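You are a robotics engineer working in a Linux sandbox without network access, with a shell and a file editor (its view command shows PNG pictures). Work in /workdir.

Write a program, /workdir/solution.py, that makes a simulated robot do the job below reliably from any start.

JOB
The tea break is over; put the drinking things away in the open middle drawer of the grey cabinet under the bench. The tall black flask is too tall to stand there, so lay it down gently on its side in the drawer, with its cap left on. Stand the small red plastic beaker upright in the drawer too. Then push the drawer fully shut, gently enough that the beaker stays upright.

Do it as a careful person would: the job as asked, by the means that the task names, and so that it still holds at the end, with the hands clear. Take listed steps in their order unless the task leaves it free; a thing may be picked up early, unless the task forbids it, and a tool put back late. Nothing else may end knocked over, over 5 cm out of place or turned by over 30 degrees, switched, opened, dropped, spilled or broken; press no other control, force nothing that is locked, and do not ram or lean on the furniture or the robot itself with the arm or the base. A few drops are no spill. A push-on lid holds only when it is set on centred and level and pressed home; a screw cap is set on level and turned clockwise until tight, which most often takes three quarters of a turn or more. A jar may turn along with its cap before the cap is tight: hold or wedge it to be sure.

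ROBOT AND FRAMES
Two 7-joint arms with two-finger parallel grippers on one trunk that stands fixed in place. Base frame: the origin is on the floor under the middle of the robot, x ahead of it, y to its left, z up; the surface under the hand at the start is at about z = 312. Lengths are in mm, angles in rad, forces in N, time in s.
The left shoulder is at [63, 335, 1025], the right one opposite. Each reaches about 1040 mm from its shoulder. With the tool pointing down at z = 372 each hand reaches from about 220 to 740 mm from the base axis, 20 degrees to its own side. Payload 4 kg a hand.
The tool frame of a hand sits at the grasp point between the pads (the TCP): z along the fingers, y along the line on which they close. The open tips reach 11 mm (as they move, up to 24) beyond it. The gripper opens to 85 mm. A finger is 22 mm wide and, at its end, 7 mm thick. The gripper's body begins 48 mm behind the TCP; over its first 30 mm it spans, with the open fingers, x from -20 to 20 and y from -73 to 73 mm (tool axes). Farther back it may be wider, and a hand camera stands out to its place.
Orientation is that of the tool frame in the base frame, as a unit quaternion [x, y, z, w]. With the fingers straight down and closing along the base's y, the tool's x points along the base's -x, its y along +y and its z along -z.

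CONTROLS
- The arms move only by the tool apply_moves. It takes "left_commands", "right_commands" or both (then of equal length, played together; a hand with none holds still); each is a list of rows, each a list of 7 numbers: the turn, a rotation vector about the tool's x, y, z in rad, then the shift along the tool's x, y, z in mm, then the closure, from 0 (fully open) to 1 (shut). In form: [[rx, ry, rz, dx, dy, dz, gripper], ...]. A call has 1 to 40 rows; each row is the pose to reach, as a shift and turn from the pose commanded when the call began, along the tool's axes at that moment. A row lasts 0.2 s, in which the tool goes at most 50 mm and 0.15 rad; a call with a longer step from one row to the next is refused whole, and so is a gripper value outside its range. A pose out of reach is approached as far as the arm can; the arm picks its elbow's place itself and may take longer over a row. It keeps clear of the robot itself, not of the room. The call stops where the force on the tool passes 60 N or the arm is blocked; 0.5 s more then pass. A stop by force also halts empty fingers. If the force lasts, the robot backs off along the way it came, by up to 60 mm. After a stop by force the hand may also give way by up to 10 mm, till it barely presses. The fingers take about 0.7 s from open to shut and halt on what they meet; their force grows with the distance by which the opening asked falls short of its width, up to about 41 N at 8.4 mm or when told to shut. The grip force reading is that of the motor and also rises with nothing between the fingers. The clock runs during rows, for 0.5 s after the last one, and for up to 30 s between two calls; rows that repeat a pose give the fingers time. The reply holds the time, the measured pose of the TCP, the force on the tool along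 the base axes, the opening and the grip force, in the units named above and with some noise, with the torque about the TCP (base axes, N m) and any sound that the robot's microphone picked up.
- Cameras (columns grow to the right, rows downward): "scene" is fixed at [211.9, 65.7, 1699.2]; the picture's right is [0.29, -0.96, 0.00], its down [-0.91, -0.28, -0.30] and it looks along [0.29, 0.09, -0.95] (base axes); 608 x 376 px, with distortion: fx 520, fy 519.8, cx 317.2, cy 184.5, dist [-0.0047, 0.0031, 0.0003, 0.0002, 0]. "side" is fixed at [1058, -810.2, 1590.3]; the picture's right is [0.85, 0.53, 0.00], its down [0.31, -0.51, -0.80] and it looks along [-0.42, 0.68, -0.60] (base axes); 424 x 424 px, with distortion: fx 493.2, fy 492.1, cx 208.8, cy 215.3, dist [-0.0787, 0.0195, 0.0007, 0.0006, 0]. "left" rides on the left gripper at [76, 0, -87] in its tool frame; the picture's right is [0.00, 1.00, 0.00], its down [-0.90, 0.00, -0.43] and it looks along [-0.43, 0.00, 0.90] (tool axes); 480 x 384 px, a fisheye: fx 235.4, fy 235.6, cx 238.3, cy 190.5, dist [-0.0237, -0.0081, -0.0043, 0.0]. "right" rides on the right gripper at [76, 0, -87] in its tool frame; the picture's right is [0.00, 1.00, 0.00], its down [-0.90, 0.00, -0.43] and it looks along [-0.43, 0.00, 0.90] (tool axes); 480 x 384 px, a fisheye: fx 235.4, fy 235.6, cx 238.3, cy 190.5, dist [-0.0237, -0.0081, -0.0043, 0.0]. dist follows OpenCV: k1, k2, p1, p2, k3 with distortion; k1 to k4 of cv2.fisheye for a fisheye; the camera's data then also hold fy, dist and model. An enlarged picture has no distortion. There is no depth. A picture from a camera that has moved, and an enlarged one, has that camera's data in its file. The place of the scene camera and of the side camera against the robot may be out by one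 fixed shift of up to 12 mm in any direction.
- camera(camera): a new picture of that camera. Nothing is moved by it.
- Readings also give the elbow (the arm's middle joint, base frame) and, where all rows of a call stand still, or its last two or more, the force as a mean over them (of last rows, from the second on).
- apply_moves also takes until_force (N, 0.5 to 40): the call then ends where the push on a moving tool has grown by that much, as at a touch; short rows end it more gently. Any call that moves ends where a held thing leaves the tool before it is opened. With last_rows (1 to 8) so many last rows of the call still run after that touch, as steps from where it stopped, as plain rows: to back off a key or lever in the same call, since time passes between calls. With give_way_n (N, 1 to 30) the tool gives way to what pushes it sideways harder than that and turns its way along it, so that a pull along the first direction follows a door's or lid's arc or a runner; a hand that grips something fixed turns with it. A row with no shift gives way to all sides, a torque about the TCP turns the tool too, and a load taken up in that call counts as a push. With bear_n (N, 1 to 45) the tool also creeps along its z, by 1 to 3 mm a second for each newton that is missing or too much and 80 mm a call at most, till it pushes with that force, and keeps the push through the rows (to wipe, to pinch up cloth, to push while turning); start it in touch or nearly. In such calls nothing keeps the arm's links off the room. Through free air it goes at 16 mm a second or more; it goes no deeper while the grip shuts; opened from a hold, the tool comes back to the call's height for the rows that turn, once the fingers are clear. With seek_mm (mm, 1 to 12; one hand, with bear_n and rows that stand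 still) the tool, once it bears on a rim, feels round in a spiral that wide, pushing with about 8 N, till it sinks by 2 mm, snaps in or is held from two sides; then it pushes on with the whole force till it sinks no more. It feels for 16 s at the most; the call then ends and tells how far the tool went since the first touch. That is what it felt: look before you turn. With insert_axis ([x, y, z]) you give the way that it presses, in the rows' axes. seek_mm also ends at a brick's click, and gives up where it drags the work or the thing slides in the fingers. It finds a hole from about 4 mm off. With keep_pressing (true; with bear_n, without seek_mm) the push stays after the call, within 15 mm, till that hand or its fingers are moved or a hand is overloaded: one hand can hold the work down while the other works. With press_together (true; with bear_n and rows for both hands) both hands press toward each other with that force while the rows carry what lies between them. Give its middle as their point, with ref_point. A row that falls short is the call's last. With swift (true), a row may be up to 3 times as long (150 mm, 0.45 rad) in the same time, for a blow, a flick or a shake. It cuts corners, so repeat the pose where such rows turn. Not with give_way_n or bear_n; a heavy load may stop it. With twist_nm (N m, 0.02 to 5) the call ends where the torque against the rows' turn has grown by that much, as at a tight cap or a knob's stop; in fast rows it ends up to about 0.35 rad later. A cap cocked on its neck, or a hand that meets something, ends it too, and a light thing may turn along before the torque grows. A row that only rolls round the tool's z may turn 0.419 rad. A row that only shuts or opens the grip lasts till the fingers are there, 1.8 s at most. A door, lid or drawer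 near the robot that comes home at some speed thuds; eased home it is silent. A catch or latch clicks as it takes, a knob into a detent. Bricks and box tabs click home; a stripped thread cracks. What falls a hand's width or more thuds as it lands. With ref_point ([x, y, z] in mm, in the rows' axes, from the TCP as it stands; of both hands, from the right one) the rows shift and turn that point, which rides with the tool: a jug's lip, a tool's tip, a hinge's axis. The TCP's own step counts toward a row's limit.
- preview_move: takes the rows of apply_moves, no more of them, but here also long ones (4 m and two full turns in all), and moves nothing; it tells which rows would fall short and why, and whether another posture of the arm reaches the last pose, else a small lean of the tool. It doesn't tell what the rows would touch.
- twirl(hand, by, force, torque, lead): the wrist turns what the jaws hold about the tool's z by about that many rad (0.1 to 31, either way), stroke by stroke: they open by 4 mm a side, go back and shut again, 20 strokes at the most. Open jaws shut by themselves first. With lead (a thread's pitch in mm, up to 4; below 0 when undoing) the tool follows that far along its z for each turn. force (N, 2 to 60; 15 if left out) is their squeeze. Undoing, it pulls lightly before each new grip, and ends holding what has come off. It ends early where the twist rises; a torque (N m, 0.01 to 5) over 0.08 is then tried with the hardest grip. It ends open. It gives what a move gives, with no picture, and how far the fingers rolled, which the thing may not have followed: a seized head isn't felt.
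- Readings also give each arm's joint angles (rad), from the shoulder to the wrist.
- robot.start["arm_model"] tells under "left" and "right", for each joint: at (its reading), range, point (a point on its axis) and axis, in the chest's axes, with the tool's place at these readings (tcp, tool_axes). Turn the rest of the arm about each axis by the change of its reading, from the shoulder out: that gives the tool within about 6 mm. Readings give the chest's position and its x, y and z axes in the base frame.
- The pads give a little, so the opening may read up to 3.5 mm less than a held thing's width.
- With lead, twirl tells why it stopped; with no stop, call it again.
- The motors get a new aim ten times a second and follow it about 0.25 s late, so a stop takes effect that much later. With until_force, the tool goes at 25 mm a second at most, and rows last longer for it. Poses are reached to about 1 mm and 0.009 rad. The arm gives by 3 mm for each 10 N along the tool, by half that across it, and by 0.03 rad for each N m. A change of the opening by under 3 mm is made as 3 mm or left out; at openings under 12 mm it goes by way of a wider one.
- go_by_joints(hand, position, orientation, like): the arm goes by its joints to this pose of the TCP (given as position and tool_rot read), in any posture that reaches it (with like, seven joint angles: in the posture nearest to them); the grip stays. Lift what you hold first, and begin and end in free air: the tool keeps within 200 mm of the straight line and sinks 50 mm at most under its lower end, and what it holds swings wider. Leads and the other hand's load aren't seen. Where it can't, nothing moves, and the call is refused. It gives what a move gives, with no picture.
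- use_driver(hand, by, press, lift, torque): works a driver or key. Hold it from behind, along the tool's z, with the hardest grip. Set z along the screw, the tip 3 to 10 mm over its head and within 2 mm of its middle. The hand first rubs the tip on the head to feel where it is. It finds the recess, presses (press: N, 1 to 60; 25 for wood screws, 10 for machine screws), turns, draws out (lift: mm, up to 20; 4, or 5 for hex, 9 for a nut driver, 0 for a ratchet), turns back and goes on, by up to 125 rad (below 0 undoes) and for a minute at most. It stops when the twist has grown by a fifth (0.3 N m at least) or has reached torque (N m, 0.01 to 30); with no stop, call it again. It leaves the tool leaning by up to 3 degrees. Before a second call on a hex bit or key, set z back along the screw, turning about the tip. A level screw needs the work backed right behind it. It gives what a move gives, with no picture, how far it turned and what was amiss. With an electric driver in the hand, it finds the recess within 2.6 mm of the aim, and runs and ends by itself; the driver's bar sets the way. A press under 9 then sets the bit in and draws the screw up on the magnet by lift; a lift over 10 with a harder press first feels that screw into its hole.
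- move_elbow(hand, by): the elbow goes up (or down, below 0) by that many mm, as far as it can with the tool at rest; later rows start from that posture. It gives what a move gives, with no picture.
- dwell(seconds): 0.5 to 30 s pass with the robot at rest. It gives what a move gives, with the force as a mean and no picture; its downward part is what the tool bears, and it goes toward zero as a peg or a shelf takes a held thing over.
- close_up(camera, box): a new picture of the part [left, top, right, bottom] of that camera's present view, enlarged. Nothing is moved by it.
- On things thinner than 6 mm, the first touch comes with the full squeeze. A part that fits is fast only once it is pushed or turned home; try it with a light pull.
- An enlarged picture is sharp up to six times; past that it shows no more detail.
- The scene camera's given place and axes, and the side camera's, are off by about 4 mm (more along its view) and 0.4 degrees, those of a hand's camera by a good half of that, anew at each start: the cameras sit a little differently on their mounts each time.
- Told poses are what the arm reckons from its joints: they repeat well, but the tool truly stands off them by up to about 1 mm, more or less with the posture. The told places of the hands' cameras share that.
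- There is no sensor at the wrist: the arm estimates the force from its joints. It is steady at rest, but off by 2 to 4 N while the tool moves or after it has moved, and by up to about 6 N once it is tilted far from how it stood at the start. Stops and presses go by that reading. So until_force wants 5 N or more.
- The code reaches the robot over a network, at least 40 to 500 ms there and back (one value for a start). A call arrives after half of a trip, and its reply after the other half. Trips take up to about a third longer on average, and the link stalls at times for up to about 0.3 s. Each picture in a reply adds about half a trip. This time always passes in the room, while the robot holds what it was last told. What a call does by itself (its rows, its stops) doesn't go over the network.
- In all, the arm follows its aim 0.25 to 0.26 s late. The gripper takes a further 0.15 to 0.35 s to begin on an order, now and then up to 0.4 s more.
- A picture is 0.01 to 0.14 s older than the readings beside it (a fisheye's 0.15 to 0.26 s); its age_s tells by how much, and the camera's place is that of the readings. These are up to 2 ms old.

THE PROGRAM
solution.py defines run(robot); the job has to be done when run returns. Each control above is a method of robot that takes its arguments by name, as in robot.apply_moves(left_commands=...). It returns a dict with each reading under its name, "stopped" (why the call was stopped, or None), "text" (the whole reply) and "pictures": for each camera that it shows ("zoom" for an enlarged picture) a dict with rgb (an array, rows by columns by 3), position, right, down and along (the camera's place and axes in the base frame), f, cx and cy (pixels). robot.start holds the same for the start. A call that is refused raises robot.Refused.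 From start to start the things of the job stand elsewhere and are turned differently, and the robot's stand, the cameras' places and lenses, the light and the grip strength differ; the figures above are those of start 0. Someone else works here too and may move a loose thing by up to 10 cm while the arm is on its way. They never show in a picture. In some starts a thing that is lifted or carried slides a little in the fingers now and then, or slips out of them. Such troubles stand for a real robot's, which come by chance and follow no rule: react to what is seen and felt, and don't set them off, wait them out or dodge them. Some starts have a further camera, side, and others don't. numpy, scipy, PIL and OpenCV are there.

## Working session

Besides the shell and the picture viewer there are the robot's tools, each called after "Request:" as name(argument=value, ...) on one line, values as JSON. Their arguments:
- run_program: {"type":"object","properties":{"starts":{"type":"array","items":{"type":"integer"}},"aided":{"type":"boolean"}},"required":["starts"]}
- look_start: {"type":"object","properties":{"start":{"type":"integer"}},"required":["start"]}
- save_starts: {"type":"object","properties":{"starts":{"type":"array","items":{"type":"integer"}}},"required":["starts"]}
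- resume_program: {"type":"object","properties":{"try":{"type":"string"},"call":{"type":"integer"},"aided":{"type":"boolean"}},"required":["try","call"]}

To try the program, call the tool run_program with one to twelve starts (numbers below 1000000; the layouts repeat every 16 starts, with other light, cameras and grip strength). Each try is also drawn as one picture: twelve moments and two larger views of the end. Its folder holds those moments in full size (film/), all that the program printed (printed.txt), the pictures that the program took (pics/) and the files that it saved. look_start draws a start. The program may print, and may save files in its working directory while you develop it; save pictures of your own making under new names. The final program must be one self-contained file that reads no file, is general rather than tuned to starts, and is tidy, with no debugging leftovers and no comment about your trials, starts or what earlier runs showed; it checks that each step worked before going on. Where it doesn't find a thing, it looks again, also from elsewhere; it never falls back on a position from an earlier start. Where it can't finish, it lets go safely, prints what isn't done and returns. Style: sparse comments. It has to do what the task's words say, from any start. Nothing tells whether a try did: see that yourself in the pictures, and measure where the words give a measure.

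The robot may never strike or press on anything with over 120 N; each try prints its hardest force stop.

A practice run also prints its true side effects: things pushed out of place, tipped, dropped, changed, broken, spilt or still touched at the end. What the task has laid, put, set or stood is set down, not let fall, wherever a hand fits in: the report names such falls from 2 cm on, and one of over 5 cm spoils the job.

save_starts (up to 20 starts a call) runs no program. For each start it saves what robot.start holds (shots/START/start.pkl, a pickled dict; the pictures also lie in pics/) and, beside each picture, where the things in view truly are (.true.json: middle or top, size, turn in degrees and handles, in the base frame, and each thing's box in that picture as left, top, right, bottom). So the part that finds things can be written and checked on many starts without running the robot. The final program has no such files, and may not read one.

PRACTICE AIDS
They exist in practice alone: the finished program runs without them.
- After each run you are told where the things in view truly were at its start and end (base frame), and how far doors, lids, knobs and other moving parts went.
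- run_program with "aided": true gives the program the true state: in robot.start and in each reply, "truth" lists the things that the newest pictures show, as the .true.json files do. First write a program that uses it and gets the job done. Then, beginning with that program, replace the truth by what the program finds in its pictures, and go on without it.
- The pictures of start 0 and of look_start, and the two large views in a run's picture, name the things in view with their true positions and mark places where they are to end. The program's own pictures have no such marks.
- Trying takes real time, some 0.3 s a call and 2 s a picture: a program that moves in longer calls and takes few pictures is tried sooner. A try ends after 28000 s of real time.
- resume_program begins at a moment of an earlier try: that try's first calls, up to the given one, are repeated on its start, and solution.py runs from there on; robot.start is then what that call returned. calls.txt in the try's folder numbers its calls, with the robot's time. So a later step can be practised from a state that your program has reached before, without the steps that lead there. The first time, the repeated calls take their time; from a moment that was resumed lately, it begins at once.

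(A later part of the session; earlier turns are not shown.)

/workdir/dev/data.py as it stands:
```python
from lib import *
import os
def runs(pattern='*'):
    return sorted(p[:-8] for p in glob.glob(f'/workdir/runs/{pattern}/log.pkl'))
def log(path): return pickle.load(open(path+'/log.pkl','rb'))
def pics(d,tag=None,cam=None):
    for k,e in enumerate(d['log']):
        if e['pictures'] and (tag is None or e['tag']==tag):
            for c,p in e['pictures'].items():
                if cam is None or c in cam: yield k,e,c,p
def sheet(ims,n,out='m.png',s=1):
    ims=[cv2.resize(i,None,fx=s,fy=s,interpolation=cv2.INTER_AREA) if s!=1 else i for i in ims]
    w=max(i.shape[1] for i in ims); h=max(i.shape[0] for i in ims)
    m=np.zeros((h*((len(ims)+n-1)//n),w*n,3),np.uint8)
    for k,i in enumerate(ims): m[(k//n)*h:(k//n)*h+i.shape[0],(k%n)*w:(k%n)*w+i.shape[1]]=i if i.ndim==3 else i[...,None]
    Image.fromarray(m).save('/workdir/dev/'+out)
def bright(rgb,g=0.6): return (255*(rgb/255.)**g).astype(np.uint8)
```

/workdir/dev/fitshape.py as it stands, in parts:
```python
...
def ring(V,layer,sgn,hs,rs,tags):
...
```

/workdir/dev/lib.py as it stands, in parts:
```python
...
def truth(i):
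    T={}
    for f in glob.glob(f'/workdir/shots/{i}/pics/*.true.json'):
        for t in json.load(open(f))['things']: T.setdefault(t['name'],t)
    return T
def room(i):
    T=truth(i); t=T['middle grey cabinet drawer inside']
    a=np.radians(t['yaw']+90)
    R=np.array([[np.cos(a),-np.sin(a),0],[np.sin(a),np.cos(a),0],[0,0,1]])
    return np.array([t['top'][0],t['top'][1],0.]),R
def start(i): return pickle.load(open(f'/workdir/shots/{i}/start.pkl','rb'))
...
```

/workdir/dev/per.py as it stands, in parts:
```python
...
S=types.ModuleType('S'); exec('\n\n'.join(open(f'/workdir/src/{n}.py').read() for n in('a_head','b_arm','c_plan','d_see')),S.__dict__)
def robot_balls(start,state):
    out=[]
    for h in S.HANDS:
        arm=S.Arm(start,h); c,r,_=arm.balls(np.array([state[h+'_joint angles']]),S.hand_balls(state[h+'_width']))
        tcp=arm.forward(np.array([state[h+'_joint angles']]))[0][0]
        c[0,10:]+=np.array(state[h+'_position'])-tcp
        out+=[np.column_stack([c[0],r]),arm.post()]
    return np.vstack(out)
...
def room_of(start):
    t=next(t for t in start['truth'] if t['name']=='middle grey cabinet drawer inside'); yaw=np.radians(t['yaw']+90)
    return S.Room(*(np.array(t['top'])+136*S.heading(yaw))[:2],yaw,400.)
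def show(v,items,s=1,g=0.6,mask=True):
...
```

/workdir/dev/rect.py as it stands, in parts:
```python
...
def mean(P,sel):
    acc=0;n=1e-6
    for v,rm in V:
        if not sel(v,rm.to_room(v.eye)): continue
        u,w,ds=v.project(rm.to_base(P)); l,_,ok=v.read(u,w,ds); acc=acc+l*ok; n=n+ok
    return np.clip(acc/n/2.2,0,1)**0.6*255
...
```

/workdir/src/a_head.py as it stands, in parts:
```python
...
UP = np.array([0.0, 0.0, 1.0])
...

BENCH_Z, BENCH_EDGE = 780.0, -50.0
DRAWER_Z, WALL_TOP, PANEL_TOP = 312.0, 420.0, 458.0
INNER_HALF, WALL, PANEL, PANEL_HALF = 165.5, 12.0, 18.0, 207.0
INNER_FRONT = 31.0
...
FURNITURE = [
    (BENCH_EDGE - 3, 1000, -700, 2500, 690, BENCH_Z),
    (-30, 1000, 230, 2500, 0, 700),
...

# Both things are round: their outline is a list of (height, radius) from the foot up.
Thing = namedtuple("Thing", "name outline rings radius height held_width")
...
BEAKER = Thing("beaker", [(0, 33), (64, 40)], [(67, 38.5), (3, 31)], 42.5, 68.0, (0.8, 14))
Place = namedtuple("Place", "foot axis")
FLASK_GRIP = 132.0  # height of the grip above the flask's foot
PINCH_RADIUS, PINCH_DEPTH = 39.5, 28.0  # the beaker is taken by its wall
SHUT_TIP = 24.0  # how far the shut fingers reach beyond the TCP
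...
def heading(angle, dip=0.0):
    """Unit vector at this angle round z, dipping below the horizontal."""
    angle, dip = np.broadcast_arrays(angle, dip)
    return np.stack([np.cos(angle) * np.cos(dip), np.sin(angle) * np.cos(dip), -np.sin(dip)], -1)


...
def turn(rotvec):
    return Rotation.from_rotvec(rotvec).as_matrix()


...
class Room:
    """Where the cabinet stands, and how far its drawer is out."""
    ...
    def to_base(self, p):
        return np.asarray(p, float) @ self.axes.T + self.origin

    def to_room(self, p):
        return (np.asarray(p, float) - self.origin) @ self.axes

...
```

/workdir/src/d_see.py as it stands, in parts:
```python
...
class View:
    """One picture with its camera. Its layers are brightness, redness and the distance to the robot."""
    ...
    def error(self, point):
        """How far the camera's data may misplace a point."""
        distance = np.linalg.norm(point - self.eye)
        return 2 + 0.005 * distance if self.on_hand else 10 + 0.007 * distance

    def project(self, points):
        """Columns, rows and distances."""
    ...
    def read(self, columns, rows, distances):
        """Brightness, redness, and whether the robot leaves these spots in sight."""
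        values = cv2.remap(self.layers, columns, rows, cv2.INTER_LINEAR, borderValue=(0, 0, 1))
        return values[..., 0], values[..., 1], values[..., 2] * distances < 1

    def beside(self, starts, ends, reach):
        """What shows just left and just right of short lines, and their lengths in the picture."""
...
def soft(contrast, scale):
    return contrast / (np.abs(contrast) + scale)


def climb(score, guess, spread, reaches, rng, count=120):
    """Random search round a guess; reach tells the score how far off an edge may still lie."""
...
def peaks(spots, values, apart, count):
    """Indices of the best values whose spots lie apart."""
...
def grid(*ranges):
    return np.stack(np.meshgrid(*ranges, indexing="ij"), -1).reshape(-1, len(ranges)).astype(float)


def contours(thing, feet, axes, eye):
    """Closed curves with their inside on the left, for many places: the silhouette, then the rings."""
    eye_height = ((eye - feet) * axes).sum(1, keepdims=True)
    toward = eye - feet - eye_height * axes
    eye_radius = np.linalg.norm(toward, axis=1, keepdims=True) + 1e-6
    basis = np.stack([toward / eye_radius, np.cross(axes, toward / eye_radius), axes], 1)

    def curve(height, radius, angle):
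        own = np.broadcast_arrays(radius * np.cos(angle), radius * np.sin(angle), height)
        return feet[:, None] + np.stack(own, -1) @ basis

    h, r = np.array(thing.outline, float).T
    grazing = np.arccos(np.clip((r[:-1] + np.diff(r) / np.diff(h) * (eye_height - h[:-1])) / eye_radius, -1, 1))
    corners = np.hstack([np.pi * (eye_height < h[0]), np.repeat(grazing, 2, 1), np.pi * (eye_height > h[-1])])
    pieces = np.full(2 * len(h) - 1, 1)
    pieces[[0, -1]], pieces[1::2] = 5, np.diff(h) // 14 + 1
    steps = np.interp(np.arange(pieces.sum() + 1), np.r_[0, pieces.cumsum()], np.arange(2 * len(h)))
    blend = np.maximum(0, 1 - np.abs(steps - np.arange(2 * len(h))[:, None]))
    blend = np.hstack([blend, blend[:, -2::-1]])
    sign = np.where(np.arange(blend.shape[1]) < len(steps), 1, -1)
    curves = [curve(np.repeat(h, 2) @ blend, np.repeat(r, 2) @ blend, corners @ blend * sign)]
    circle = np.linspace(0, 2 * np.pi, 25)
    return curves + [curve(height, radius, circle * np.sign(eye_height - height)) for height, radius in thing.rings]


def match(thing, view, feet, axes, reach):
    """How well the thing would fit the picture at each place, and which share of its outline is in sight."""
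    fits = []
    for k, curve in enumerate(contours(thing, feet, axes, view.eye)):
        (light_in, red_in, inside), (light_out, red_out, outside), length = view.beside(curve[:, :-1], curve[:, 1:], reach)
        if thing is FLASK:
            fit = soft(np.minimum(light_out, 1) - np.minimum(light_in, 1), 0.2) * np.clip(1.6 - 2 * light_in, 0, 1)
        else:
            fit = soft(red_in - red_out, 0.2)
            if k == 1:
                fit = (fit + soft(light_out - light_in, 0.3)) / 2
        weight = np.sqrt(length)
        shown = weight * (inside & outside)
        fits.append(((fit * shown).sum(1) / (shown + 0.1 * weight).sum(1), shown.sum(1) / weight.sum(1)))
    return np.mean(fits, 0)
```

View /workdir/dev/m.png

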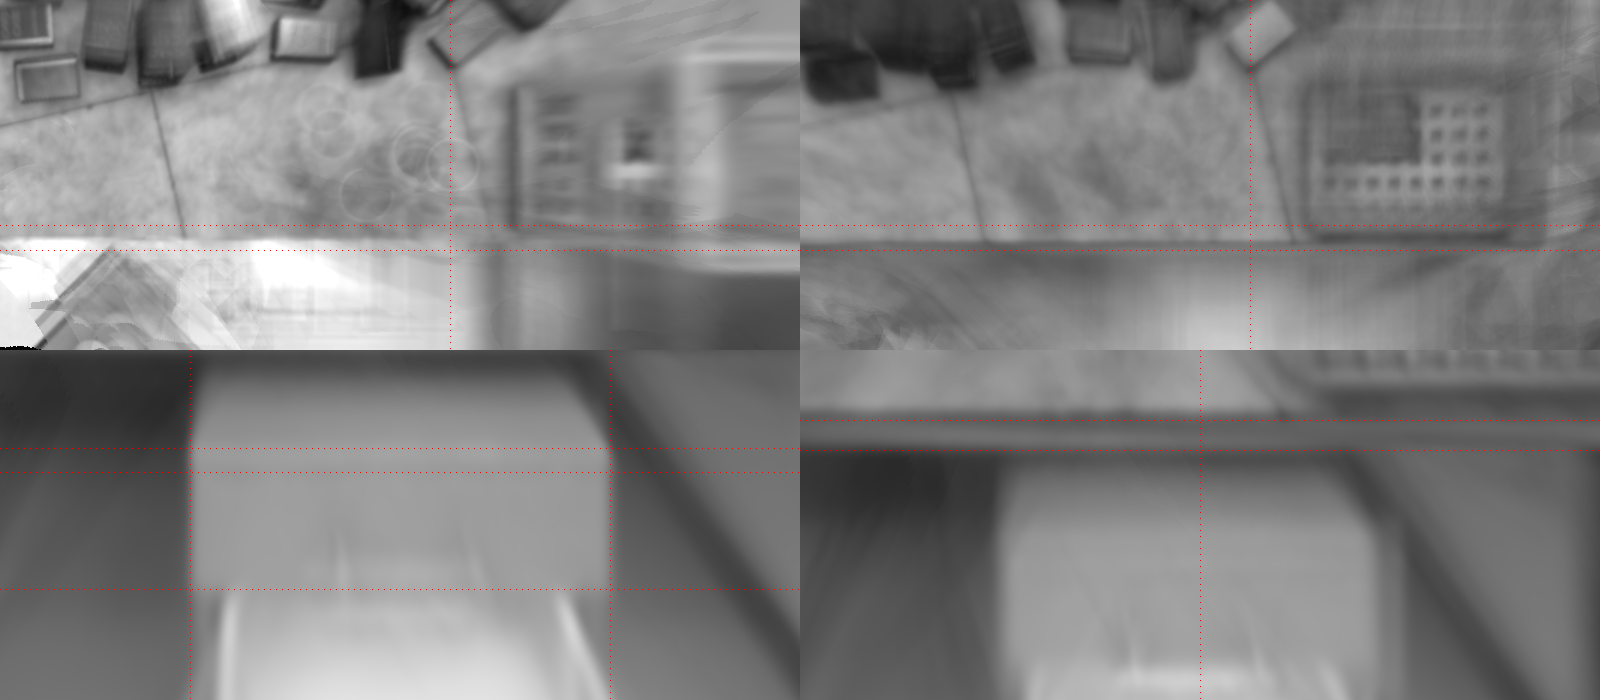

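```bash
cd /workdir; python3 - <<'E'
s=open('src/a_head.py').read()
s=s.replace("BENCH_Z, BENCH_EDGE = 780.0, -50.0","BENCH_Z, BENCH_EDGE = 780.0, -30.0")
s=s.replace("(BENCH_EDGE - 3, 1000","(BENCH_EDGE - 12, 1000")
s=s.replace("DRAWER_Z, WALL_TOP, PANEL_TOP = 312.0, 420.0, 458.0","DRAWER_Z, WALL_TOP, PANEL_TOP = 312.0, 423.0, 458.0")
a=s.index("# Both things are round"); b=s.index("Place = namedtuple")
s=s[:a]+'''# Both things are round. Outline and rings are (height, radius) from the foot up; a ring also
# tells how much redder and how much brighter it looks inside than outside.
Thing = namedtuple("Thing", "name outline rings radius height held_width")
FLASK = Thing("flask", [(0, 34.5), (207, 34.5), (237, 23.5), (266, 24)], [], 34.5, 266.0, (55, 76))
BEAKER = Thing("beaker", [(0, 38.5), (64, 41)], [(68.5, 40.3, 0.6, -0.4), (68.5, 45.5, 0, 0.5), (4, 38, 0.7, 0)],
               45.5, 68.0, (0.8, 14))
'''+s[b:]
s=s.replace("PINCH_RADIUS, PINCH_DEPTH = 39.5, 28.0","PINCH_RADIUS, PINCH_DEPTH = 40.0, 28.0")
open('src/a_head.py','w').write(s)

s=open('src/d_see.py').read()
s=s.replace("for height, radius in thing.rings]","for height, radius, _, _ in thing.rings]")
s=s[:s.index("def match(")]+'''def match(thing, view, feet, axes, reach):
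    """How well the thing would fit the picture at each place, and which share of it is in sight."""
    fits = []
    cues = [(1, 0)] + [ring[2:] for ring in thing.rings]
    for curve, (redder, brighter) in zip(contours(thing, feet, axes, view.eye), cues):
        (light, red, inside), (light_out, red_out, outside), length = view.beside(curve[:, :-1], curve[:, 1:], reach)
        if thing is FLASK:
            fit = soft(np.minimum(light_out, 1) - np.minimum(light, 1), 0.15) * np.clip(1.6 - 2 * light, 0, 1)
        else:
            fit = (redder * soft(red - red_out, 0.2) + brighter * soft(light - light_out, 0.3)) * 1.25
        weight = np.sqrt(length)
        shown = weight * (inside & outside)
        fits.append(((fit * shown).sum(1) / (shown + 0.1 * weight).sum(1), shown.sum(1) / weight.sum(1)))
    fit, shown = np.mean(fits, 0)
    if thing is BEAKER:
        _, red, inside = view.read(*view.project(curve - 0.4 * (curve - curve.mean(1, keepdims=True))))
        fit = fit * np.clip(4 * (red * inside).sum(1) / (inside.sum(1) + 0.1), 0, 1)
    return fit, shown


def fit_place(thing, views, place, spread, reach, rng, axes=np.eye(3)):
    """The place near this one that fits the pictures best, and how well.

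    spread gives the shifts along and the turns round axes that are tried.
    """
    middle = place.foot + place.axis * thing.height / 2
    shares = np.array([match(thing, view, place.foot[None], place.axis[None], reach)[1][0] for view in views])
    weights = (shares > 0.2) * shares / np.array([view.error(middle) for view in views]) ** 2
    if not weights.any():
        return place, 0.0
    weights = weights / weights.sum()

    def places(trials):
        ways = turn(trials[:, 3:] @ axes.T) @ place.axis
        return middle + trials[:, :3] @ axes.T - ways * thing.height / 2, ways

    def score(trials, reach):
        feet, ways = places(trials)
        return sum(weight * match(thing, view, feet, ways, max(reach, 0.4 * view.error(middle)))[0]
                   for view, weight in zip(views, weights) if weight > 0.02)

    best = climb(score, np.zeros(6), spread, (reach, 1.0), rng)[None]
    return Place(*(part[0] for part in places(best))), float(score(best, 2.0)[0])


def resting_places(thing, room, in_drawer, standing):
    """A grid of places for the thing on the bench or on the drawer's floor."""
    step = 9 if standing else 13
    if in_drawer:
        spots = grid(np.arange(INNER_FRONT + 30 - room.gap, 0, step), np.arange(-135, 140, step), [DRAWER_Z])
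    else:
        spots = grid(np.arange(BENCH_EDGE, 380, step), np.arange(-80, 720, step), [BENCH_Z])
    spots = room.to_base(spots)
    if standing:
        return spots, np.tile(UP, (len(spots), 1))
    slope = (thing.radius - thing.outline[0][1]) / thing.height
    ways = np.tile(heading(np.radians(np.arange(0, 360, 12)) + room.yaw, -slope), (len(spots), 1))
    middles = np.repeat(spots, 30, 0) + UP * (thing.radius + thing.outline[0][1]) / 2
    return middles - ways * thing.height / 2, ways


def search(thing, views, room, in_drawer, standing, rng, hint=None):
    """The best place of this kind, and how well it fits."""
    feet, axes = resting_places(thing, room, in_drawer, standing)
    values = np.zeros(len(feet))
    for view, part in product(views, np.array_split(np.arange(len(feet)), len(feet) // 2000 + 1)):
        fit, shown = match(thing, view, feet[part], axes[part], 8.0 if standing and view.on_hand else 12.0)
        values[part] += fit * np.sqrt(shown)
    guesses = [Place(feet[k], axes[k]) for k in peaks(feet, values, 30, 3)] + [hint] * (hint is not None)
    spread = (7, 7, 0, 0, 0, 0 if standing else 0.1)
    return max((fit_place(thing, views, guess, spread, 10.0, rng) for guess in guesses), key=lambda found: found[1])


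# Straight edges: their ends in the room frame (x from the drawer's front where they ride on it),
# whether they ride, whether their left side is known to be the brighter, and their clear margin.
OUTER_HALF = INNER_HALF + WALL
EDGES = [
    ((20, -OUTER_HALF, WALL_TOP), (330, -OUTER_HALF, WALL_TOP), True, True, 20),
    ((330, OUTER_HALF, WALL_TOP), (20, OUTER_HALF, WALL_TOP), True, True, 20),
    ((330, -INNER_HALF, WALL_TOP), (35, -INNER_HALF, WALL_TOP), True, True, 5),
    ((35, INNER_HALF, WALL_TOP), (330, INNER_HALF, WALL_TOP), True, True, 5),
    ((0, PANEL_HALF, PANEL_TOP), (0, -PANEL_HALF, PANEL_TOP), True, True, 20),
    ((PANEL, -PANEL_HALF, PANEL_TOP), (PANEL, PANEL_HALF, PANEL_TOP), True, False, 8),
    ((INNER_FRONT, -INNER_HALF, WALL_TOP), (INNER_FRONT, INNER_HALF, WALL_TOP), True, False, 5),
    ((0, -160, PANEL_TOP + 3), (0, 160, PANEL_TOP + 3), False, True, 20),
    ((0, -210, 470), (0, -210, 595), False, True, 20),
    ((0, 210, 595), (0, 210, 470), False, True, 20),
] + [((BENCH_EDGE, y, BENCH_Z), (BENCH_EDGE, y + 300, BENCH_Z), False, False, 12) for y in (-400, -100, 200, 500)]
PIVOT = 200.0  # a trial room is x, y, yaw and gap, with x and y taken this far behind the drawer's front


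def match_room(view, trials, reach):
    """How well the edges would fit the picture for each trial room, and which share of them is in sight."""
    starts, ends, rides, signed, margins = (np.array(column) for column in zip(*EDGES))
    points = np.tile(np.linspace(starts, ends, 11, axis=1), (len(trials), 1, 1, 1))
    points[..., 0] += (np.outer(trials[:, 3], ~rides) - PIVOT)[..., None]
    points = points @ turn(-UP * trials[:, 2:3])[:, None] + (trials[:, :3] * (1, 1, 0))[:, None, None]
    reach = np.repeat(np.minimum(reach, margins), 10).astype(np.float32)
    left, right, _ = view.beside(*(part.reshape(len(trials), -1, 3) for part in (points[:, :, :-1], points[:, :, 1:])), reach)
    shown = left[2] & right[2]
    fits = (soft(left[0] - right[0], 0.2) * shown).reshape(len(trials), -1, 10).mean(2)
    return np.where(signed, fits, np.abs(fits)).mean(1), shown.mean(1)


def fit_room(views, room, spread, rng):
    """The room near this one that fits the pictures best, and how well."""
    pivot = room.to_base((PIVOT - room.gap, 0, WALL_TOP))
    weights = np.array([view.error(pivot) for view in views]) ** -2.0

    def score(trials, reach):
        return sum(weight * match_room(view, trials, max(reach, 0.4 * view.error(pivot)))[0]
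                   for view, weight in zip(views, weights))

    best = climb(score, (*pivot[:2], room.yaw, room.gap), np.multiply(spread, (1, 1, 0.003, 1.5)), (spread, 2.0), rng)
    fit, shown = weights @ np.array([match_room(view, best[None], 0.6 * view.error(pivot)) for view in views])[..., 0]
    return trial_room(*best), fit / (shown + 0.2 * weights.mean())


def trial_room(x, y, yaw, gap):
    return Room(*((x, y) + (gap - PIVOT) * heading(yaw)[:2]), yaw, gap)


def search_room(views, rng):
    """Looks for a bright patch of the drawer's size, then for the edges round it."""
    spots = grid(np.arange(0, 1101, 25), np.arange(-1000, 1001, 25), [DRAWER_Z + 40])
    probes = np.vstack([radius * heading(np.arange(12) * np.pi / 6) for radius in (60, 130, 310)])
    values = np.zeros(len(spots))
    for view in views:
        light, _, shown = view.read(*view.project(spots[:, None] + probes))
        light = np.log(light + 0.3) * shown
        inner, outer = (light[:, part].sum(1) / (shown[:, part].sum(1) + 0.01) for part in (slice(24), slice(24, 36)))
        values += (inner - outer) * shown[:, :24].mean(1) * shown[:, 24:].mean(1)
    found = []
    for k in peaks(spots, values, 150, 4):
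        trials = grid(np.arange(-75, 76, 25), np.arange(-75, 76, 25), np.arange(72) * np.pi / 36, [390])
        trials[:, :2] += spots[k, :2]
        fits = sum(match_room(view, trials, 16.0)[0] for view in views)
        for best in trials[peaks(heading(trials[:, 2]), fits, 0.5, 2)]:
            gaps = grid(*best[:3, None], np.arange(300, 461, 8))
            best = gaps[sum(match_room(view, gaps, 12.0)[0] for view in views).argmax()]
            found.append(fit_room(views, trial_room(*best), 12.0, rng))
    return max(found, key=lambda room: room[1])
'''
open('src/d_see.py','w').write(s)
E
cd dev; cat > t_room.py <<'E'
from per import *
rng=np.random.default_rng(0)
cams=sys.argv[1].split(',')
for i in list(range(32))+[1000,5003,77771,999999]:
    st=start(i); st['truth']=list(truth(i).values()); rm=room_of(st); b=robot_balls(st,st)
    V=[S.View(p,b) for c,p in st['pictures'].items() if c in cams]
    t=time.time(); r,f=S.search_room(V,rng)
    print(i,len(V),'front',rm.to_room(r.to_base((-r.gap,0,0)))[:2]+(400,0),'face',rm.to_room(r.origin)[:2],'yaw',round(np.degrees((r.yaw-rm.yaw+np.pi)%(2*np.pi)-np.pi),2),'fit',round(f,2),round(time.time()-t,1))
E
python3 t_room.py scene,left,right
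```

```text
0 3 front [1.46 0.35] face [-0.39 -0.01] yaw -0.05 fit 0.47 1.4
1 3 front [-0.92  0.31] face [-2.82 -1.74] yaw -0.29 fit 0.54 1.4
2 3 front [-4.06  2.85] face [-4.29  0.21] yaw -0.38 fit 0.53 1.3
3 3 front [-2.86  2.24] face [-1.64 -1.31] yaw -0.51 fit 0.54 1.3
4 3 front [-1.47 -1.18] face [-3.15 -3.15] yaw -0.28 fit 0.48 1.3
5 3 front [-1.83  1.45] face [2.09 0.92] yaw -0.08 fit 0.41 1.3
6 3 front [-4.85  3.82] face [-4.42  0.91] yaw -0.42 fit 0.54 1.3
7 3 front [-6.57  1.62] face [-6.82  0.06] yaw -0.22 fit 0.43 1.3
8 3 front [-2.12 -2.23] face [-1.27 -3.59] yaw -0.19 fit 0.53 1.4
9 3 front [-2.75  2.92] face [-3.29 -0.49] yaw -0.49 fit 0.44 1.3
10 3 front [-3.15  1.28] face [-4.29  2.82] yaw 0.22 fit 0.49 1.3
11 3 front [ 2.19 -3.66] face [ 2.59 -3.41] yaw 0.04 fit 0.49 1.4
12 3 front [-4.54 -1.74] face [-5.25 -3.15] yaw -0.2 fit 0.46 1.3
13 3 front [-1.46  0.66] face [-2.59 -3.04] yaw -0.53 fit 0.47 1.6
14 3 front [-3.26 -1.71] face [-3.01 -0.31] yaw 0.2 fit 0.47 1.6
15 3 front [-0.46  0.47] face [6.65 0.9 ] yaw 0.06 fit 0.47 1.4
16 3 front [1.75 1.8 ] face [1.24 2.23] yaw 0.06 fit 0.5 1.3
17 3 front [-1.62 -2.66] face [-4.91 -4.4 ] yaw -0.25 fit 0.5 1.3
18 3 front [1.25 2.31] face [-1.79  1.36] yaw -0.14 fit 0.42 1.3
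19 3 front [-10.85  -0.2 ] face [-7.6  -2.23] yaw -0.29 fit 0.55 1.3
20 3 front [-2.06  3.27] face [-6.67  0.72] yaw -0.37 fit 0.49 1.4
21 3 front [ 0.52 -2.93] face [ 0.56 -2.7 ] yaw 0.03 fit 0.45 1.4
22 3 front [-4.08  0.67] face [-3.9   2.04] yaw 0.2 fit 0.54 1.4
23 3 front [ 1.75 -2.23] face [-1.46 -2.49] yaw -0.04 fit 0.52 1.6
24 3 front [-2.51  0.44] face [-4.23 -2.56] yaw -0.43 fit 0.52 1.4
25 3 front [2.69 0.73] face [-0.53 -1.26] yaw -0.29 fit 0.55 1.4
26 3 front [2.88 4.27] face [-3.39  3.2 ] yaw -0.16 fit 0.49 1.6
27 3 front [-18.57  -0.32] face [1.03 0.35] yaw 0.09 fit 0.44 1.3
28 3 front [29.03  3.65] face [-0.15  2.89] yaw -0.12 fit 0.39 1.4
29 3 front [-3.01  0.7 ] face [-0.89  0.64] yaw -0.01 fit 0.43 1.4
30 3 front [-1.82  2.49] face [-0.27  1.32] yaw -0.17 fit 0.56 1.4
31 3 front [-2.03  6.01] face [-3.31  6.57] yaw 0.08 fit 0.44 1.3
1000 3 front [-1.68  3.93] face [-2.45  2.26] yaw -0.24 fit 0.47 1.3
5003 3 front [35.09  0.  ] face [1.88 0.56] yaw 0.09 fit 0.38 1.3
77771 3 front [2.22 0.05] face [ 4.79 -1.05] yaw -0.16 fit 0.46 1.3
999999 3 front [-3.93 -1.39] face [-1.96  0.24] yaw 0.23 fit 0.47 1.4
```

```bash
cd /workdir/dev; cat > t2.py <<'E'
from per import *
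ims=[]
for i in (27,28,5003,19):
    st=start(i); st['truth']=list(truth(i).values()); rm=room_of(st); b=robot_balls(st,st)
    pv=rm.to_base((-200,0,0))
    for c,p in st['pictures'].items():
        if c=='side': continue
        v=S.View(p,b); dx=np.arange(-40,41,4)
        T=np.column_stack([pv[:2]+dx[:,None]*rm.axes[:2,0],dx*0+rm.yaw,400-dx])
        f,sh=S.match_room(v,T,3.)
        print(i,c,round(v.error(pv+(0,0,423)),1),sh[10].round(2),(100*(f-f.min())).round().astype(int))
        if c=='right':
            im=show(v,[],2,1)
            for a,e,rides,_,_ in S.EDGES:
                P=rm.to_base(np.linspace(a,e,20)-(400*rides,0,0)); uv=(np.column_stack(v.project(P)[:2])+.5)*2-.5
                for q in uv: cv2.circle(im,(int(q[0]),int(q[1])),1,(0,255,0),-1)
            ims.append(im[:560,150:850])
sheet(ims,2)
E
python3 t2.py
```

```text
27 scene 19.3 0.83 [3 3 0 3 5 4 2 4 7 6 4 2 2 2 5 6 5 5 6 6 6]
27 right 6.0 0.89 [ 5  4  3  3  7 10  7  9  9 11 14  9  9  3  0  3 10 10  6  4  5]
27 left 5.9 0.87 [0 0 0 2 3 3 4 2 1 3 5 5 2 2 4 5 5 4 4 4 3]
28 scene 19.3 0.95 [2 3 2 4 7 5 0 3 9 9 3 1 1 1 2 3 2 2 2 4 4]
28 right 6.0 0.94 [ 1  0  3  4  2  8 11  7  2  9 13  9  6  6  5  4 10  7  6  7 10]
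28 left 6.4 0.95 [ 8  8  9  9 13 13 10 10 16 17 14  3  2  2  0  0  3  7  7  5  3]
5003 scene 19.0 0.83 [0 1 1 2 7 6 3 6 5 1 2 6 7 6 4 4 6 6 6 5 5]
5003 right 5.8 0.86 [ 9  7  6  8  9 11  9 15 15 12 13 18 18 13  7  5  4  0 10 14 12]
5003 left 6.0 0.96 [0 2 4 3 3 4 4 4 4 4 5 5 5 3 2 3 5 5 5 5 5]
19 scene 21.5 0.66 [1 0 1 1 0 2 1 3 3 2 3 4 2 3 5 5 4 3 3 2 4]
19 right 5.7 0.9 [ 2  2  0  6  7  4  2  9 10  5  5  4  2  5  6  4  5  7  7  6  5]
19 left 6.6 0.81 [ 9 12 14 15 13 12 16 17 11  9  4  0  3 10  9  9  5  5  7  7  6]
```

View /workdir/dev/m.png

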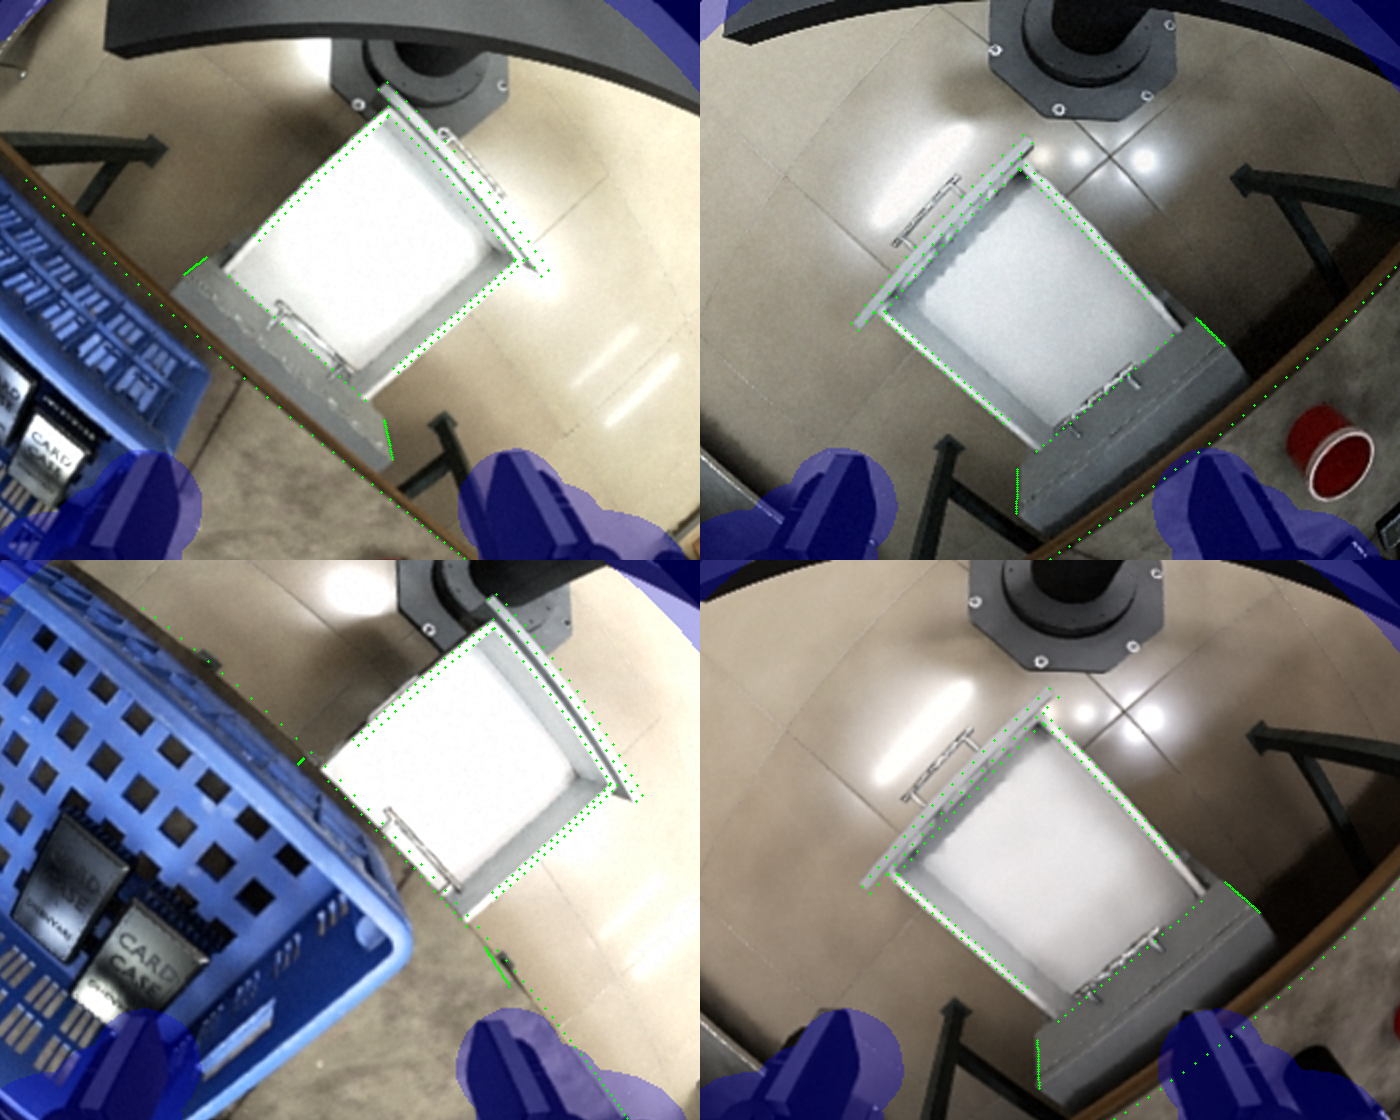

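```bash
cd /workdir/dev; cat > edgestat.py <<'E'
from per import *
V=[]
for i in list(range(32))+[1000,5003,77771,999999]:
    st=start(i); st['truth']=list(truth(i).values()); rm=room_of(st); b=robot_balls(st,st)
    V+=[(S.View(p,b),rm) for c,p in st['pictures'].items() if c!='side']
for r in runs('009*')+runs('007_start1[79]'):
    d=log(r); rm=room_of(d['start'])
    for k,e,c,p in pics(d):
        if e['tag'] in('parked','put_beaker'): V.append((view(d,e,p),rm))
rng=np.random.default_rng(0); W=[]
for v,rm in V:
    pv=rm.to_base((-200,0,423)); s=v.error(pv)*0.4
    b=S.climb(lambda t,r:S.match_room(v,t,r)[0],(*pv[:2],rm.yaw,400),(s,s,.002,0),(s*1.5,2),rng,60); W.append((v,S.trial_room(*b)))
def stat(name,a,b):
    a,b=np.array(a,float),np.array(b,float); L=np.linspace(a,b,11); out={0:[],1:[]}
    for v,rm in W:
        Q=rm.to_base(L)[None]; l,r,ln=v.beside(Q[:,:-1],Q[:,1:],3.); w=(l[2]&r[2])
        if w.sum()<6: continue
        e=rm.to_room(v.eye); side=int(np.cross(b-a,e-a)[2]>0) if abs((b-a)[2])<1 else int(e[0]>-400)
        out[side].append((S.soft(l[0]-r[0],.2)*w).sum()/w.sum())
    print(f'{name:16}',*[f'| eye {"RL"[k]} n={len(o):3} mean {np.mean(o):5.2f} abs {np.mean(np.abs(o)):4.2f} pos {np.mean(np.array(o)>0):4.2f}' for k,o in out.items() if o])
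stat('wall R out',(-380,-177.5,423),(-60,-177.5,423))
stat('wall R in',(-60,-165.5,423),(-365,-165.5,423))
stat('wall L out',(-60,177.5,423),(-380,177.5,423))
stat('wall L in',(-365,165.5,423),(-60,165.5,423))
stat('A panel out',(-400,207,458),(-400,-207,458))
stat('B panel in',(-382,-207,458),(-382,207,458))
stat('C junction',(-382,165,423),(-382,-165,423))
stat('D wall in',(-369,-165,423),(-369,165,423))
stat('E floor',(-369,150,312),(-369,-150,312))
stat('F panel low',(-400,-207,283),(-400,207,283))
stat('handle a',(-443,80,368),(-443,-80,368))
stat('handle b',(-431,-80,368),(-431,80,368))
stat('top low',(0,-160,461),(0,160,461))
stat('cab R',(0,-210,470),(0,-210,595))
stat('cab L',(0,210,595),(0,210,470))
stat('panel R',(-391,-207,300),(-391,-207,450))
stat('panel L',(-391,207,450),(-391,207,300))
stat('end R',(-400,-207,458),(-382,-207,458))
stat('end L',(-382,207,458),(-400,207,458))
stat('bench',(-30,200,780),(-30,-100,780))
stat('bench',(-30,500,780),(-30,200,780))
stat('bench',(-30,800,780),(-30,500,780))
stat('bench',(-30,-100,780),(-30,-400,780))
E
python3 edgestat.py
```

```text
wall R out       | eye R n= 11 mean  0.82 abs 0.82 pos 1.00 | eye L n=127 mean  0.76 abs 0.76 pos 1.00
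wall R in        | eye R n=125 mean  0.59 abs 0.59 pos 1.00 | eye L n= 13 mean  0.42 abs 0.42 pos 1.00
wall L out       | eye R n= 79 mean  0.76 abs 0.76 pos 1.00 | eye L n= 66 mean  0.72 abs 0.72 pos 1.00
wall L in        | eye R n= 61 mean  0.72 abs 0.72 pos 1.00 | eye L n= 84 mean  0.41 abs 0.43 pos 0.92
A panel out      | eye R n= 39 mean  0.65 abs 0.65 pos 1.00 | eye L n=114 mean  0.48 abs 0.49 pos 0.96
B panel in       | eye R n=108 mean  0.68 abs 0.69 pos 0.98 | eye L n= 45 mean  0.09 abs 0.27 pos 0.58
C junction       | eye R n= 45 mean  0.01 abs 0.38 pos 0.38 | eye L n=108 mean  0.29 abs 0.57 pos 0.65
D wall in        | eye R n=107 mean  0.52 abs 0.57 pos 0.95 | eye L n= 46 mean  0.20 abs 0.46 pos 0.65
E floor          | eye R n= 46 mean -0.08 abs 0.20 pos 0.46 | eye L n=108 mean -0.08 abs 0.34 pos 0.43
F panel low      | eye R n=115 mean  0.10 abs 0.28 pos 0.73 | eye L n= 39 mean  0.12 abs 0.36 pos 0.67
handle a         | eye R n= 25 mean  0.01 abs 0.36 pos 0.48 | eye L n=129 mean -0.18 abs 0.49 pos 0.33
handle b         | eye R n=125 mean -0.05 abs 0.46 pos 0.44 | eye L n= 29 mean  0.28 abs 0.45 pos 0.76
top low          | eye R n= 17 mean  0.01 abs 0.10 pos 0.59 | eye L n=131 mean  0.31 abs 0.44 pos 0.84
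cab R            | eye R n= 31 mean  0.61 abs 0.61 pos 1.00 | eye L n= 87 mean  0.34 abs 0.39 pos 0.79
cab L            | eye R n= 35 mean  0.63 abs 0.63 pos 1.00 | eye L n=113 mean  0.42 abs 0.45 pos 0.88
panel R          | eye R n= 39 mean  0.20 abs 0.25 pos 0.87 | eye L n= 98 mean -0.13 abs 0.26 pos 0.39
panel L          | eye R n= 35 mean  0.12 abs 0.20 pos 0.74 | eye L n= 96 mean  0.11 abs 0.45 pos 0.53
end R            | eye R n=  2 mean  0.75 abs 0.75 pos 1.00 | eye L n=129 mean  0.39 abs 0.41 pos 0.94
end L            | eye R n= 73 mean  0.70 abs 0.70 pos 1.00 | eye L n= 59 mean  0.49 abs 0.53 pos 0.92
bench            | eye R n=116 mean  0.40 abs 0.59 pos 0.83 | eye L n= 16 mean -0.20 abs 0.29 pos 0.25
bench            | eye R n=112 mean  0.50 abs 0.59 pos 0.89 | eye L n= 16 mean -0.49 abs 0.49 pos 0.00
bench            | eye R n= 64 mean  0.54 abs 0.64 pos 0.89 | eye L n= 11 mean -0.48 abs 0.48 pos 0.00
bench            | eye R n= 97 mean -0.17 abs 0.18 pos 0.03 | eye L n= 15 mean -0.12 abs 0.19 pos 0.20
```

```bash
cd /workdir; python3 - <<'E'
s=open('src/d_see.py').read()
s=s[:s.index("# Straight edges:")]+'''# Straight edges: their ends in the room frame, how surely their left side is the brighter one when
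# seen from their right and from their left, and how far the two shades reach. The first
# RIDING of them move with the drawer, and their x counts from its front.
OUTER_HALF = INNER_HALF + WALL
RIDING = 9
EDGES = [
    ((20, -OUTER_HALF, WALL_TOP), (330, -OUTER_HALF, WALL_TOP), 1, 1, 20),
    ((330, OUTER_HALF, WALL_TOP), (20, OUTER_HALF, WALL_TOP), 1, 1, 20),
    ((330, -INNER_HALF, WALL_TOP), (35, -INNER_HALF, WALL_TOP), 0.8, 0.5, 5),
    ((35, INNER_HALF, WALL_TOP), (330, INNER_HALF, WALL_TOP), 0.8, 0.5, 5),
    ((0, PANEL_HALF, PANEL_TOP), (0, -PANEL_HALF, PANEL_TOP), 1, 0.8, 20),
    ((PANEL, -PANEL_HALF, PANEL_TOP), (PANEL, PANEL_HALF, PANEL_TOP), 1, 0, 8),
    ((INNER_FRONT, -INNER_HALF, WALL_TOP), (INNER_FRONT, INNER_HALF, WALL_TOP), 0.6, 0, 5),
    ((0, -PANEL_HALF, PANEL_TOP), (PANEL, -PANEL_HALF, PANEL_TOP), 0.7, 0.5, 12),
    ((PANEL, PANEL_HALF, PANEL_TOP), (0, PANEL_HALF, PANEL_TOP), 0.7, 0.5, 12),
    ((0, -160, PANEL_TOP + 3), (0, 160, PANEL_TOP + 3), 0, 0.8, 20),
    ((0, -210, 470), (0, -210, 595), 0.7, 0.7, 20),
    ((0, 210, 595), (0, 210, 470), 0.7, 0.7, 20),
] + [((BENCH_EDGE, y, BENCH_Z), (BENCH_EDGE, y - 300, BENCH_Z), 0.7, -0.5, 12) for y in (200, 500, 800)]
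PIVOT = 200.0  # a trial room is x, y, yaw and gap, with x and y taken this far behind the drawer's front


def match_room(view, trials, reach):
    """How well the edges would fit the picture for each trial room, and which share of them is in sight."""
    starts, ends, from_right, from_left, margins = (np.array(column) for column in zip(*EDGES))
    points = np.tile(np.linspace(starts, ends, 11, axis=1) - (PIVOT, 0, 0), (len(trials), 1, 1, 1))
    points[:, RIDING:, :, 0] += trials[:, 3, None, None]
    points = points @ turn(-UP * trials[:, 2:3])[:, None] + (trials[:, :3] * (1, 1, 0))[:, None, None]
    side = np.cross(points[:, :, 1] - points[:, :, 0], view.eye - points[:, :, 0])[..., 2]
    weights = np.repeat(np.where(side > 0, from_left, from_right), 10, 1)
    pieces = (part.reshape(len(trials), -1, 3) for part in (points[:, :, :-1], points[:, :, 1:]))
    left, right, _ = view.beside(*pieces, np.repeat(np.minimum(reach, margins), 10).astype(np.float32))
    weights = weights * (left[2] & right[2])
    return (soft(left[0] - right[0], 0.2) * weights).mean(1), np.abs(weights).mean(1)


def trial_room(x, y, yaw, gap):
    return Room(*((x, y) + (gap - PIVOT) * heading(yaw)[:2]), yaw, gap)


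def fit_room(views, room, spread, rng):
    """The room near this one that fits the pictures best, and how well."""
    pivot = room.to_base((PIVOT - room.gap, 0, WALL_TOP))
    errors = np.array([view.error(pivot) for view in views])
    weights = errors ** -2 / (errors ** -2).sum()

    def score(trials, reach):
        return sum(weight * match_room(view, trials, max(reach, 0.4 * error))[0]
                   for view, weight, error in zip(views, weights, errors))

    scale = np.array([1, 1, 0.003, 1.5])
    best = climb(score, (*pivot[:2], room.yaw, room.gap), spread * scale, (spread, 3.0), rng)
    # Parallel edges are easily mistaken for each other, so slide the drawer's front, then the cabinet's face.
    for way in ((*heading(best[2])[:2], 0, -1), (0, 0, 0, 1)):
        trials = best + np.outer(np.arange(-3.5 * spread, 3.5 * spread, 2), way)
        best = trials[score(trials, 3.0).argmax()]
    best = climb(score, best, 2.5 * scale, (3.0, 2.0), rng)
    shown = weights @ [match_room(view, best[None], 3.0)[1][0] for view in views]
    return trial_room(*best), float(score(best[None], 3.0)[0] / (shown + 0.1))


'''+s[s.index("def search_room"):]
open('src/d_see.py','w').write(s)
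E
cd dev; cat > t_room.py <<'E'
from per import *
rng=np.random.default_rng(0)
def err(r,rm): return np.r_[rm.to_room(r.to_base((-r.gap,0,0)))[:2]+(400,0),rm.to_room(r.origin)[:2],np.degrees((r.yaw-rm.yaw+np.pi)%(2*np.pi)-np.pi)]
if __name__=='__main__':
  for cams in sys.argv[1:]:
    E=[]
    for i in list(range(32))+[1000,5003,77771,999999]:
        st=start(i); st['truth']=list(truth(i).values()); rm=room_of(st); b=robot_balls(st,st)
        V=[S.View(p,b) for c,p in st['pictures'].items() if c in cams]
        r,f=S.search_room(V,rng); e=err(r,rm); E.append([*e,f])
        if np.abs(e).max()>(9 if 'right' in cams else 25): print(' ',i,e,round(f,2))
    E=np.array(E); print(cams,'median',np.median(E,0),'mad',1.48*np.median(np.abs(E-np.median(E,0)),0),'minfit',E[:,-1].min().round(2))
E
python3 t_room.py scene,left,right scene,left,right,side scene left
```

```text
  7 [ -6.87   1.32 -30.84   0.47  -0.13] 0.37
  19 [-11.    -0.35  -7.78  -2.36  -0.29] 0.53
scene,left,right median [-1.59  0.81 -0.76 -0.23 -0.11  0.47] mad [2.07 2.34 2.34 2.08 0.13 0.05] minfit 0.37
  7 [ -6.63   1.11 -30.77   0.56  -0.09] 0.38
  19 [-10.97  -0.38  -7.5   -2.44  -0.29] 0.52
scene,left,right,side median [-1.54  0.87 -0.76 -0.15 -0.1   0.47] mad [2.17 2.15 2.34 1.96 0.13 0.05] minfit 0.38
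  0 [ 240.05  180.16 -168.59 -219.32  -91.24] 0.34
  3 [ 230.59 -175.14 -175.47  133.51   91.13] 0.3
  9 [ -2.26 154.7   -9.03 147.33  -1.07] 0.3
  29 [ 237.09 -158.42 -169.86  237.46   91.01] 0.31
scene median [2.02 1.95 4.12 3.14 0.01 0.52] mad [5.83 8.65 6.1  7.18 0.31 0.06] minfit 0.3
  0 [  5.    -0.95 -36.47  -4.82  -0.62] 0.45
  4 [ 197.91  185.25 -200.72 -223.99  -89.81] 0.35
  5 [ -5.05   3.86 -54.58   5.86   0.33] 0.44
  7 [580.24  57.77 551.89  -3.14  -9.31] 0.18
  9 [ 359.24    2.14 -366.57   -5.26 -178.7 ] 0.3
  10 [ 298.92  624.01 -106.91  250.93  -90.9 ] 0.18
  11 [  2.84  -2.26 -77.2   -0.78   0.26] 0.45
  12 [ -3.25  -0.21 -25.41  -2.91  -0.41] 0.5
  17 [  2.1   -0.28 -43.64  -1.7   -0.23] 0.49
  20 [ -0.29   4.47 -46.94   0.36  -0.67] 0.49
  21 [  21.89  192.37 -365.4   577.07   88.11] 0.29
  28 [-5.98  5.57 60.33 -2.49 -0.99] 0.41
  29 [  95.39 -218.66 -252.31 -598.77  -82.17] 0.17
  31 [ 196.16  180.62 -201.55 -151.8   -89.6 ] 0.33
  999999 [ 342.23    0.71 -367.68   -4.25 -179.08] 0.41
left median [ 0.95  0.99 -8.61 -0.96 -0.2   0.46] mad [ 6.26  4.08 19.52  3.29  0.57  0.1 ] minfit 0.17
```

```bash
cd /workdir/dev; cat > t2.py <<'E'
from per import *
from t_room import err
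i=7
st=start(i); st['truth']=list(truth(i).values()); rm=room_of(st); b=robot_balls(st,st)
pv=rm.to_base((-205,0,0))
for c,p in st['pictures'].items():
    v=S.View(p,b); dx=np.arange(-40,41,4)
    T=np.column_stack([pv[:2]+0*dx[:,None],dx*0+rm.yaw,405+dx])
    f,sh=S.match_room(v,T,3.)
    print(i,c,round(v.error(pv+(0,0,423)),1),sh[10].round(2),(100*(f-f.min())).round().astype(int))
rng=np.random.default_rng(0)
for r in runs('009*')+runs('007_start*'):
    d=log(r); st=d['start']; rm=room_of(st); b=robot_balls(st,st)
    V=[S.View(p,b) for c,p in st['pictures'].items()]
    r0,f0=S.search_room(V,rng)
    V+=[view(d,e,p) for k,e,c,p in pics(d,'parked')]
    r1,f1=S.fit_room(V,r0,12.,rng)
    print(r[-7:],err(r0,rm).round(1),round(f0,2),err(r1,rm).round(1),round(f1,2),end=' ')
    V+=[view(d,e,p) for k,e,c,p in pics(d,'above_flask')]
    r1,f1=S.fit_room(V,r1,5.,rng); print(err(r1,rm).round(1),round(f1,2))
E
python3 t2.py
```

```text
7 scene 21.8 0.56 [ 2  1  0  2  2  0  0  0  2  9 15 11  5  3  2  1  2  3  5  6  4]
7 right 5.8 0.68 [ 1  6  7  4  1  1  2  8 12 11  7  3  1  1  1  1  1  1  0  0  0]
7 left 6.5 0.71 [ 4  4 10 13 13 10  7  5  3  0  4  6  6  6  6  6  5  5  6  5  5]
7 side 18.2 0.63 [ 4  8 10  9  6  3  1  0  3  9 12 15 14 10  5  2  1  1  0  0  0]
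start18 [1.3 1.9 1.7 1.9 0. ] 0.42 [1.1 1.6 1.1 1.8 0. ] 0.39 [2.1 0.9 1.1 1.  0. ] 0.41
start20 [-2.   2.4 -0.8  0.5 -0.3] 0.52 [-0.1  3.2 -0.8  1.  -0.3] 0.48 [ 0.3  2.5 -1.   0.  -0.4] 0.42
start21 [ 1.2 -2.9  0.7 -2.8  0. ] 0.48 [ 0.4 -2.2 -0.1 -1.9  0. ] 0.47 [ 0.4 -0.8 -1.1 -2.3 -0.2] 0.38
start22 [-4.2  1.4 -0.6  1.  -0.1] 0.51 [-3.   1.2 -0.4  0.9 -0. ] 0.44 [-2.6  3.9 -0.   3.7 -0. ] 0.44
start23 [-1.5 -3.1 -3.8 -2.3  0.1] 0.45 [-1.4 -0.3 -3.5 -0.   0. ] 0.39 [-1.3  1.3 -3.8  1.2 -0. ] 0.41
start24 [-2.5 -0.9 -0.1 -2.  -0.2] 0.5 [-2.  -0.9 -0.1 -1.7 -0.1] 0.47 [-2.6  1.8 -0.1  1.  -0.1] 0.37
start25 [ 1.2  0.5 -0.3 -1.  -0.2] 0.5 [ 2.1  1.7  0.5  1.2 -0.1] 0.46 [ 3.   3.2 -0.   1.7 -0.2] 0.4
start26 [-0.5  4.4 -2.5  3.9 -0.1] 0.45 [ 0.   2.7 -2.1  2.5 -0. ] 0.4 [ 0.3 -1.6 -1.2 -0.9  0.1] 0.36
start17 [-1.5 -3.2 -7.2 -4.  -0.1] 0.45 [ 0.9 -2.  -7.1 -3.6 -0.2] 0.37 [ 0.9  1.7 -6.8  2.2  0.1] 0.36
start18 [1.3 1.9 1.7 2.  0. ] 0.42 [1.7 2.1 1.4 2.3 0. ] 0.41 [1.7 2.2 1.4 2.3 0. ] 0.41
start19 [-11.   -0.3  -7.5  -2.4  -0.3] 0.52 [12.2  1.  -7.4 -1.4 -0.4] 0.42 [12.9  4.2 -7.5  2.1 -0.3] 0.4
start20 [-1.9  2.4 -0.7  0.5 -0.3] 0.52 [-1.3  2.8 -0.3  0.7 -0.3] 0.46 [-1.3  2.8 -0.3  0.7 -0.3] 0.46
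start21 [ 1.2 -2.9  0.7 -2.8  0. ] 0.48 [ 0.5 -1.9 -0.1 -1.9 -0. ] 0.48 [ 0.6 -1.8 -0.1 -1.9 -0. ] 0.48
start22 [-4.3  1.4 -0.5  1.  -0.1] 0.51 [-0.9  2.1 -0.9  1.2 -0.1] 0.44 [-0.7  2.1 -0.8  1.1 -0.1] 0.44
```

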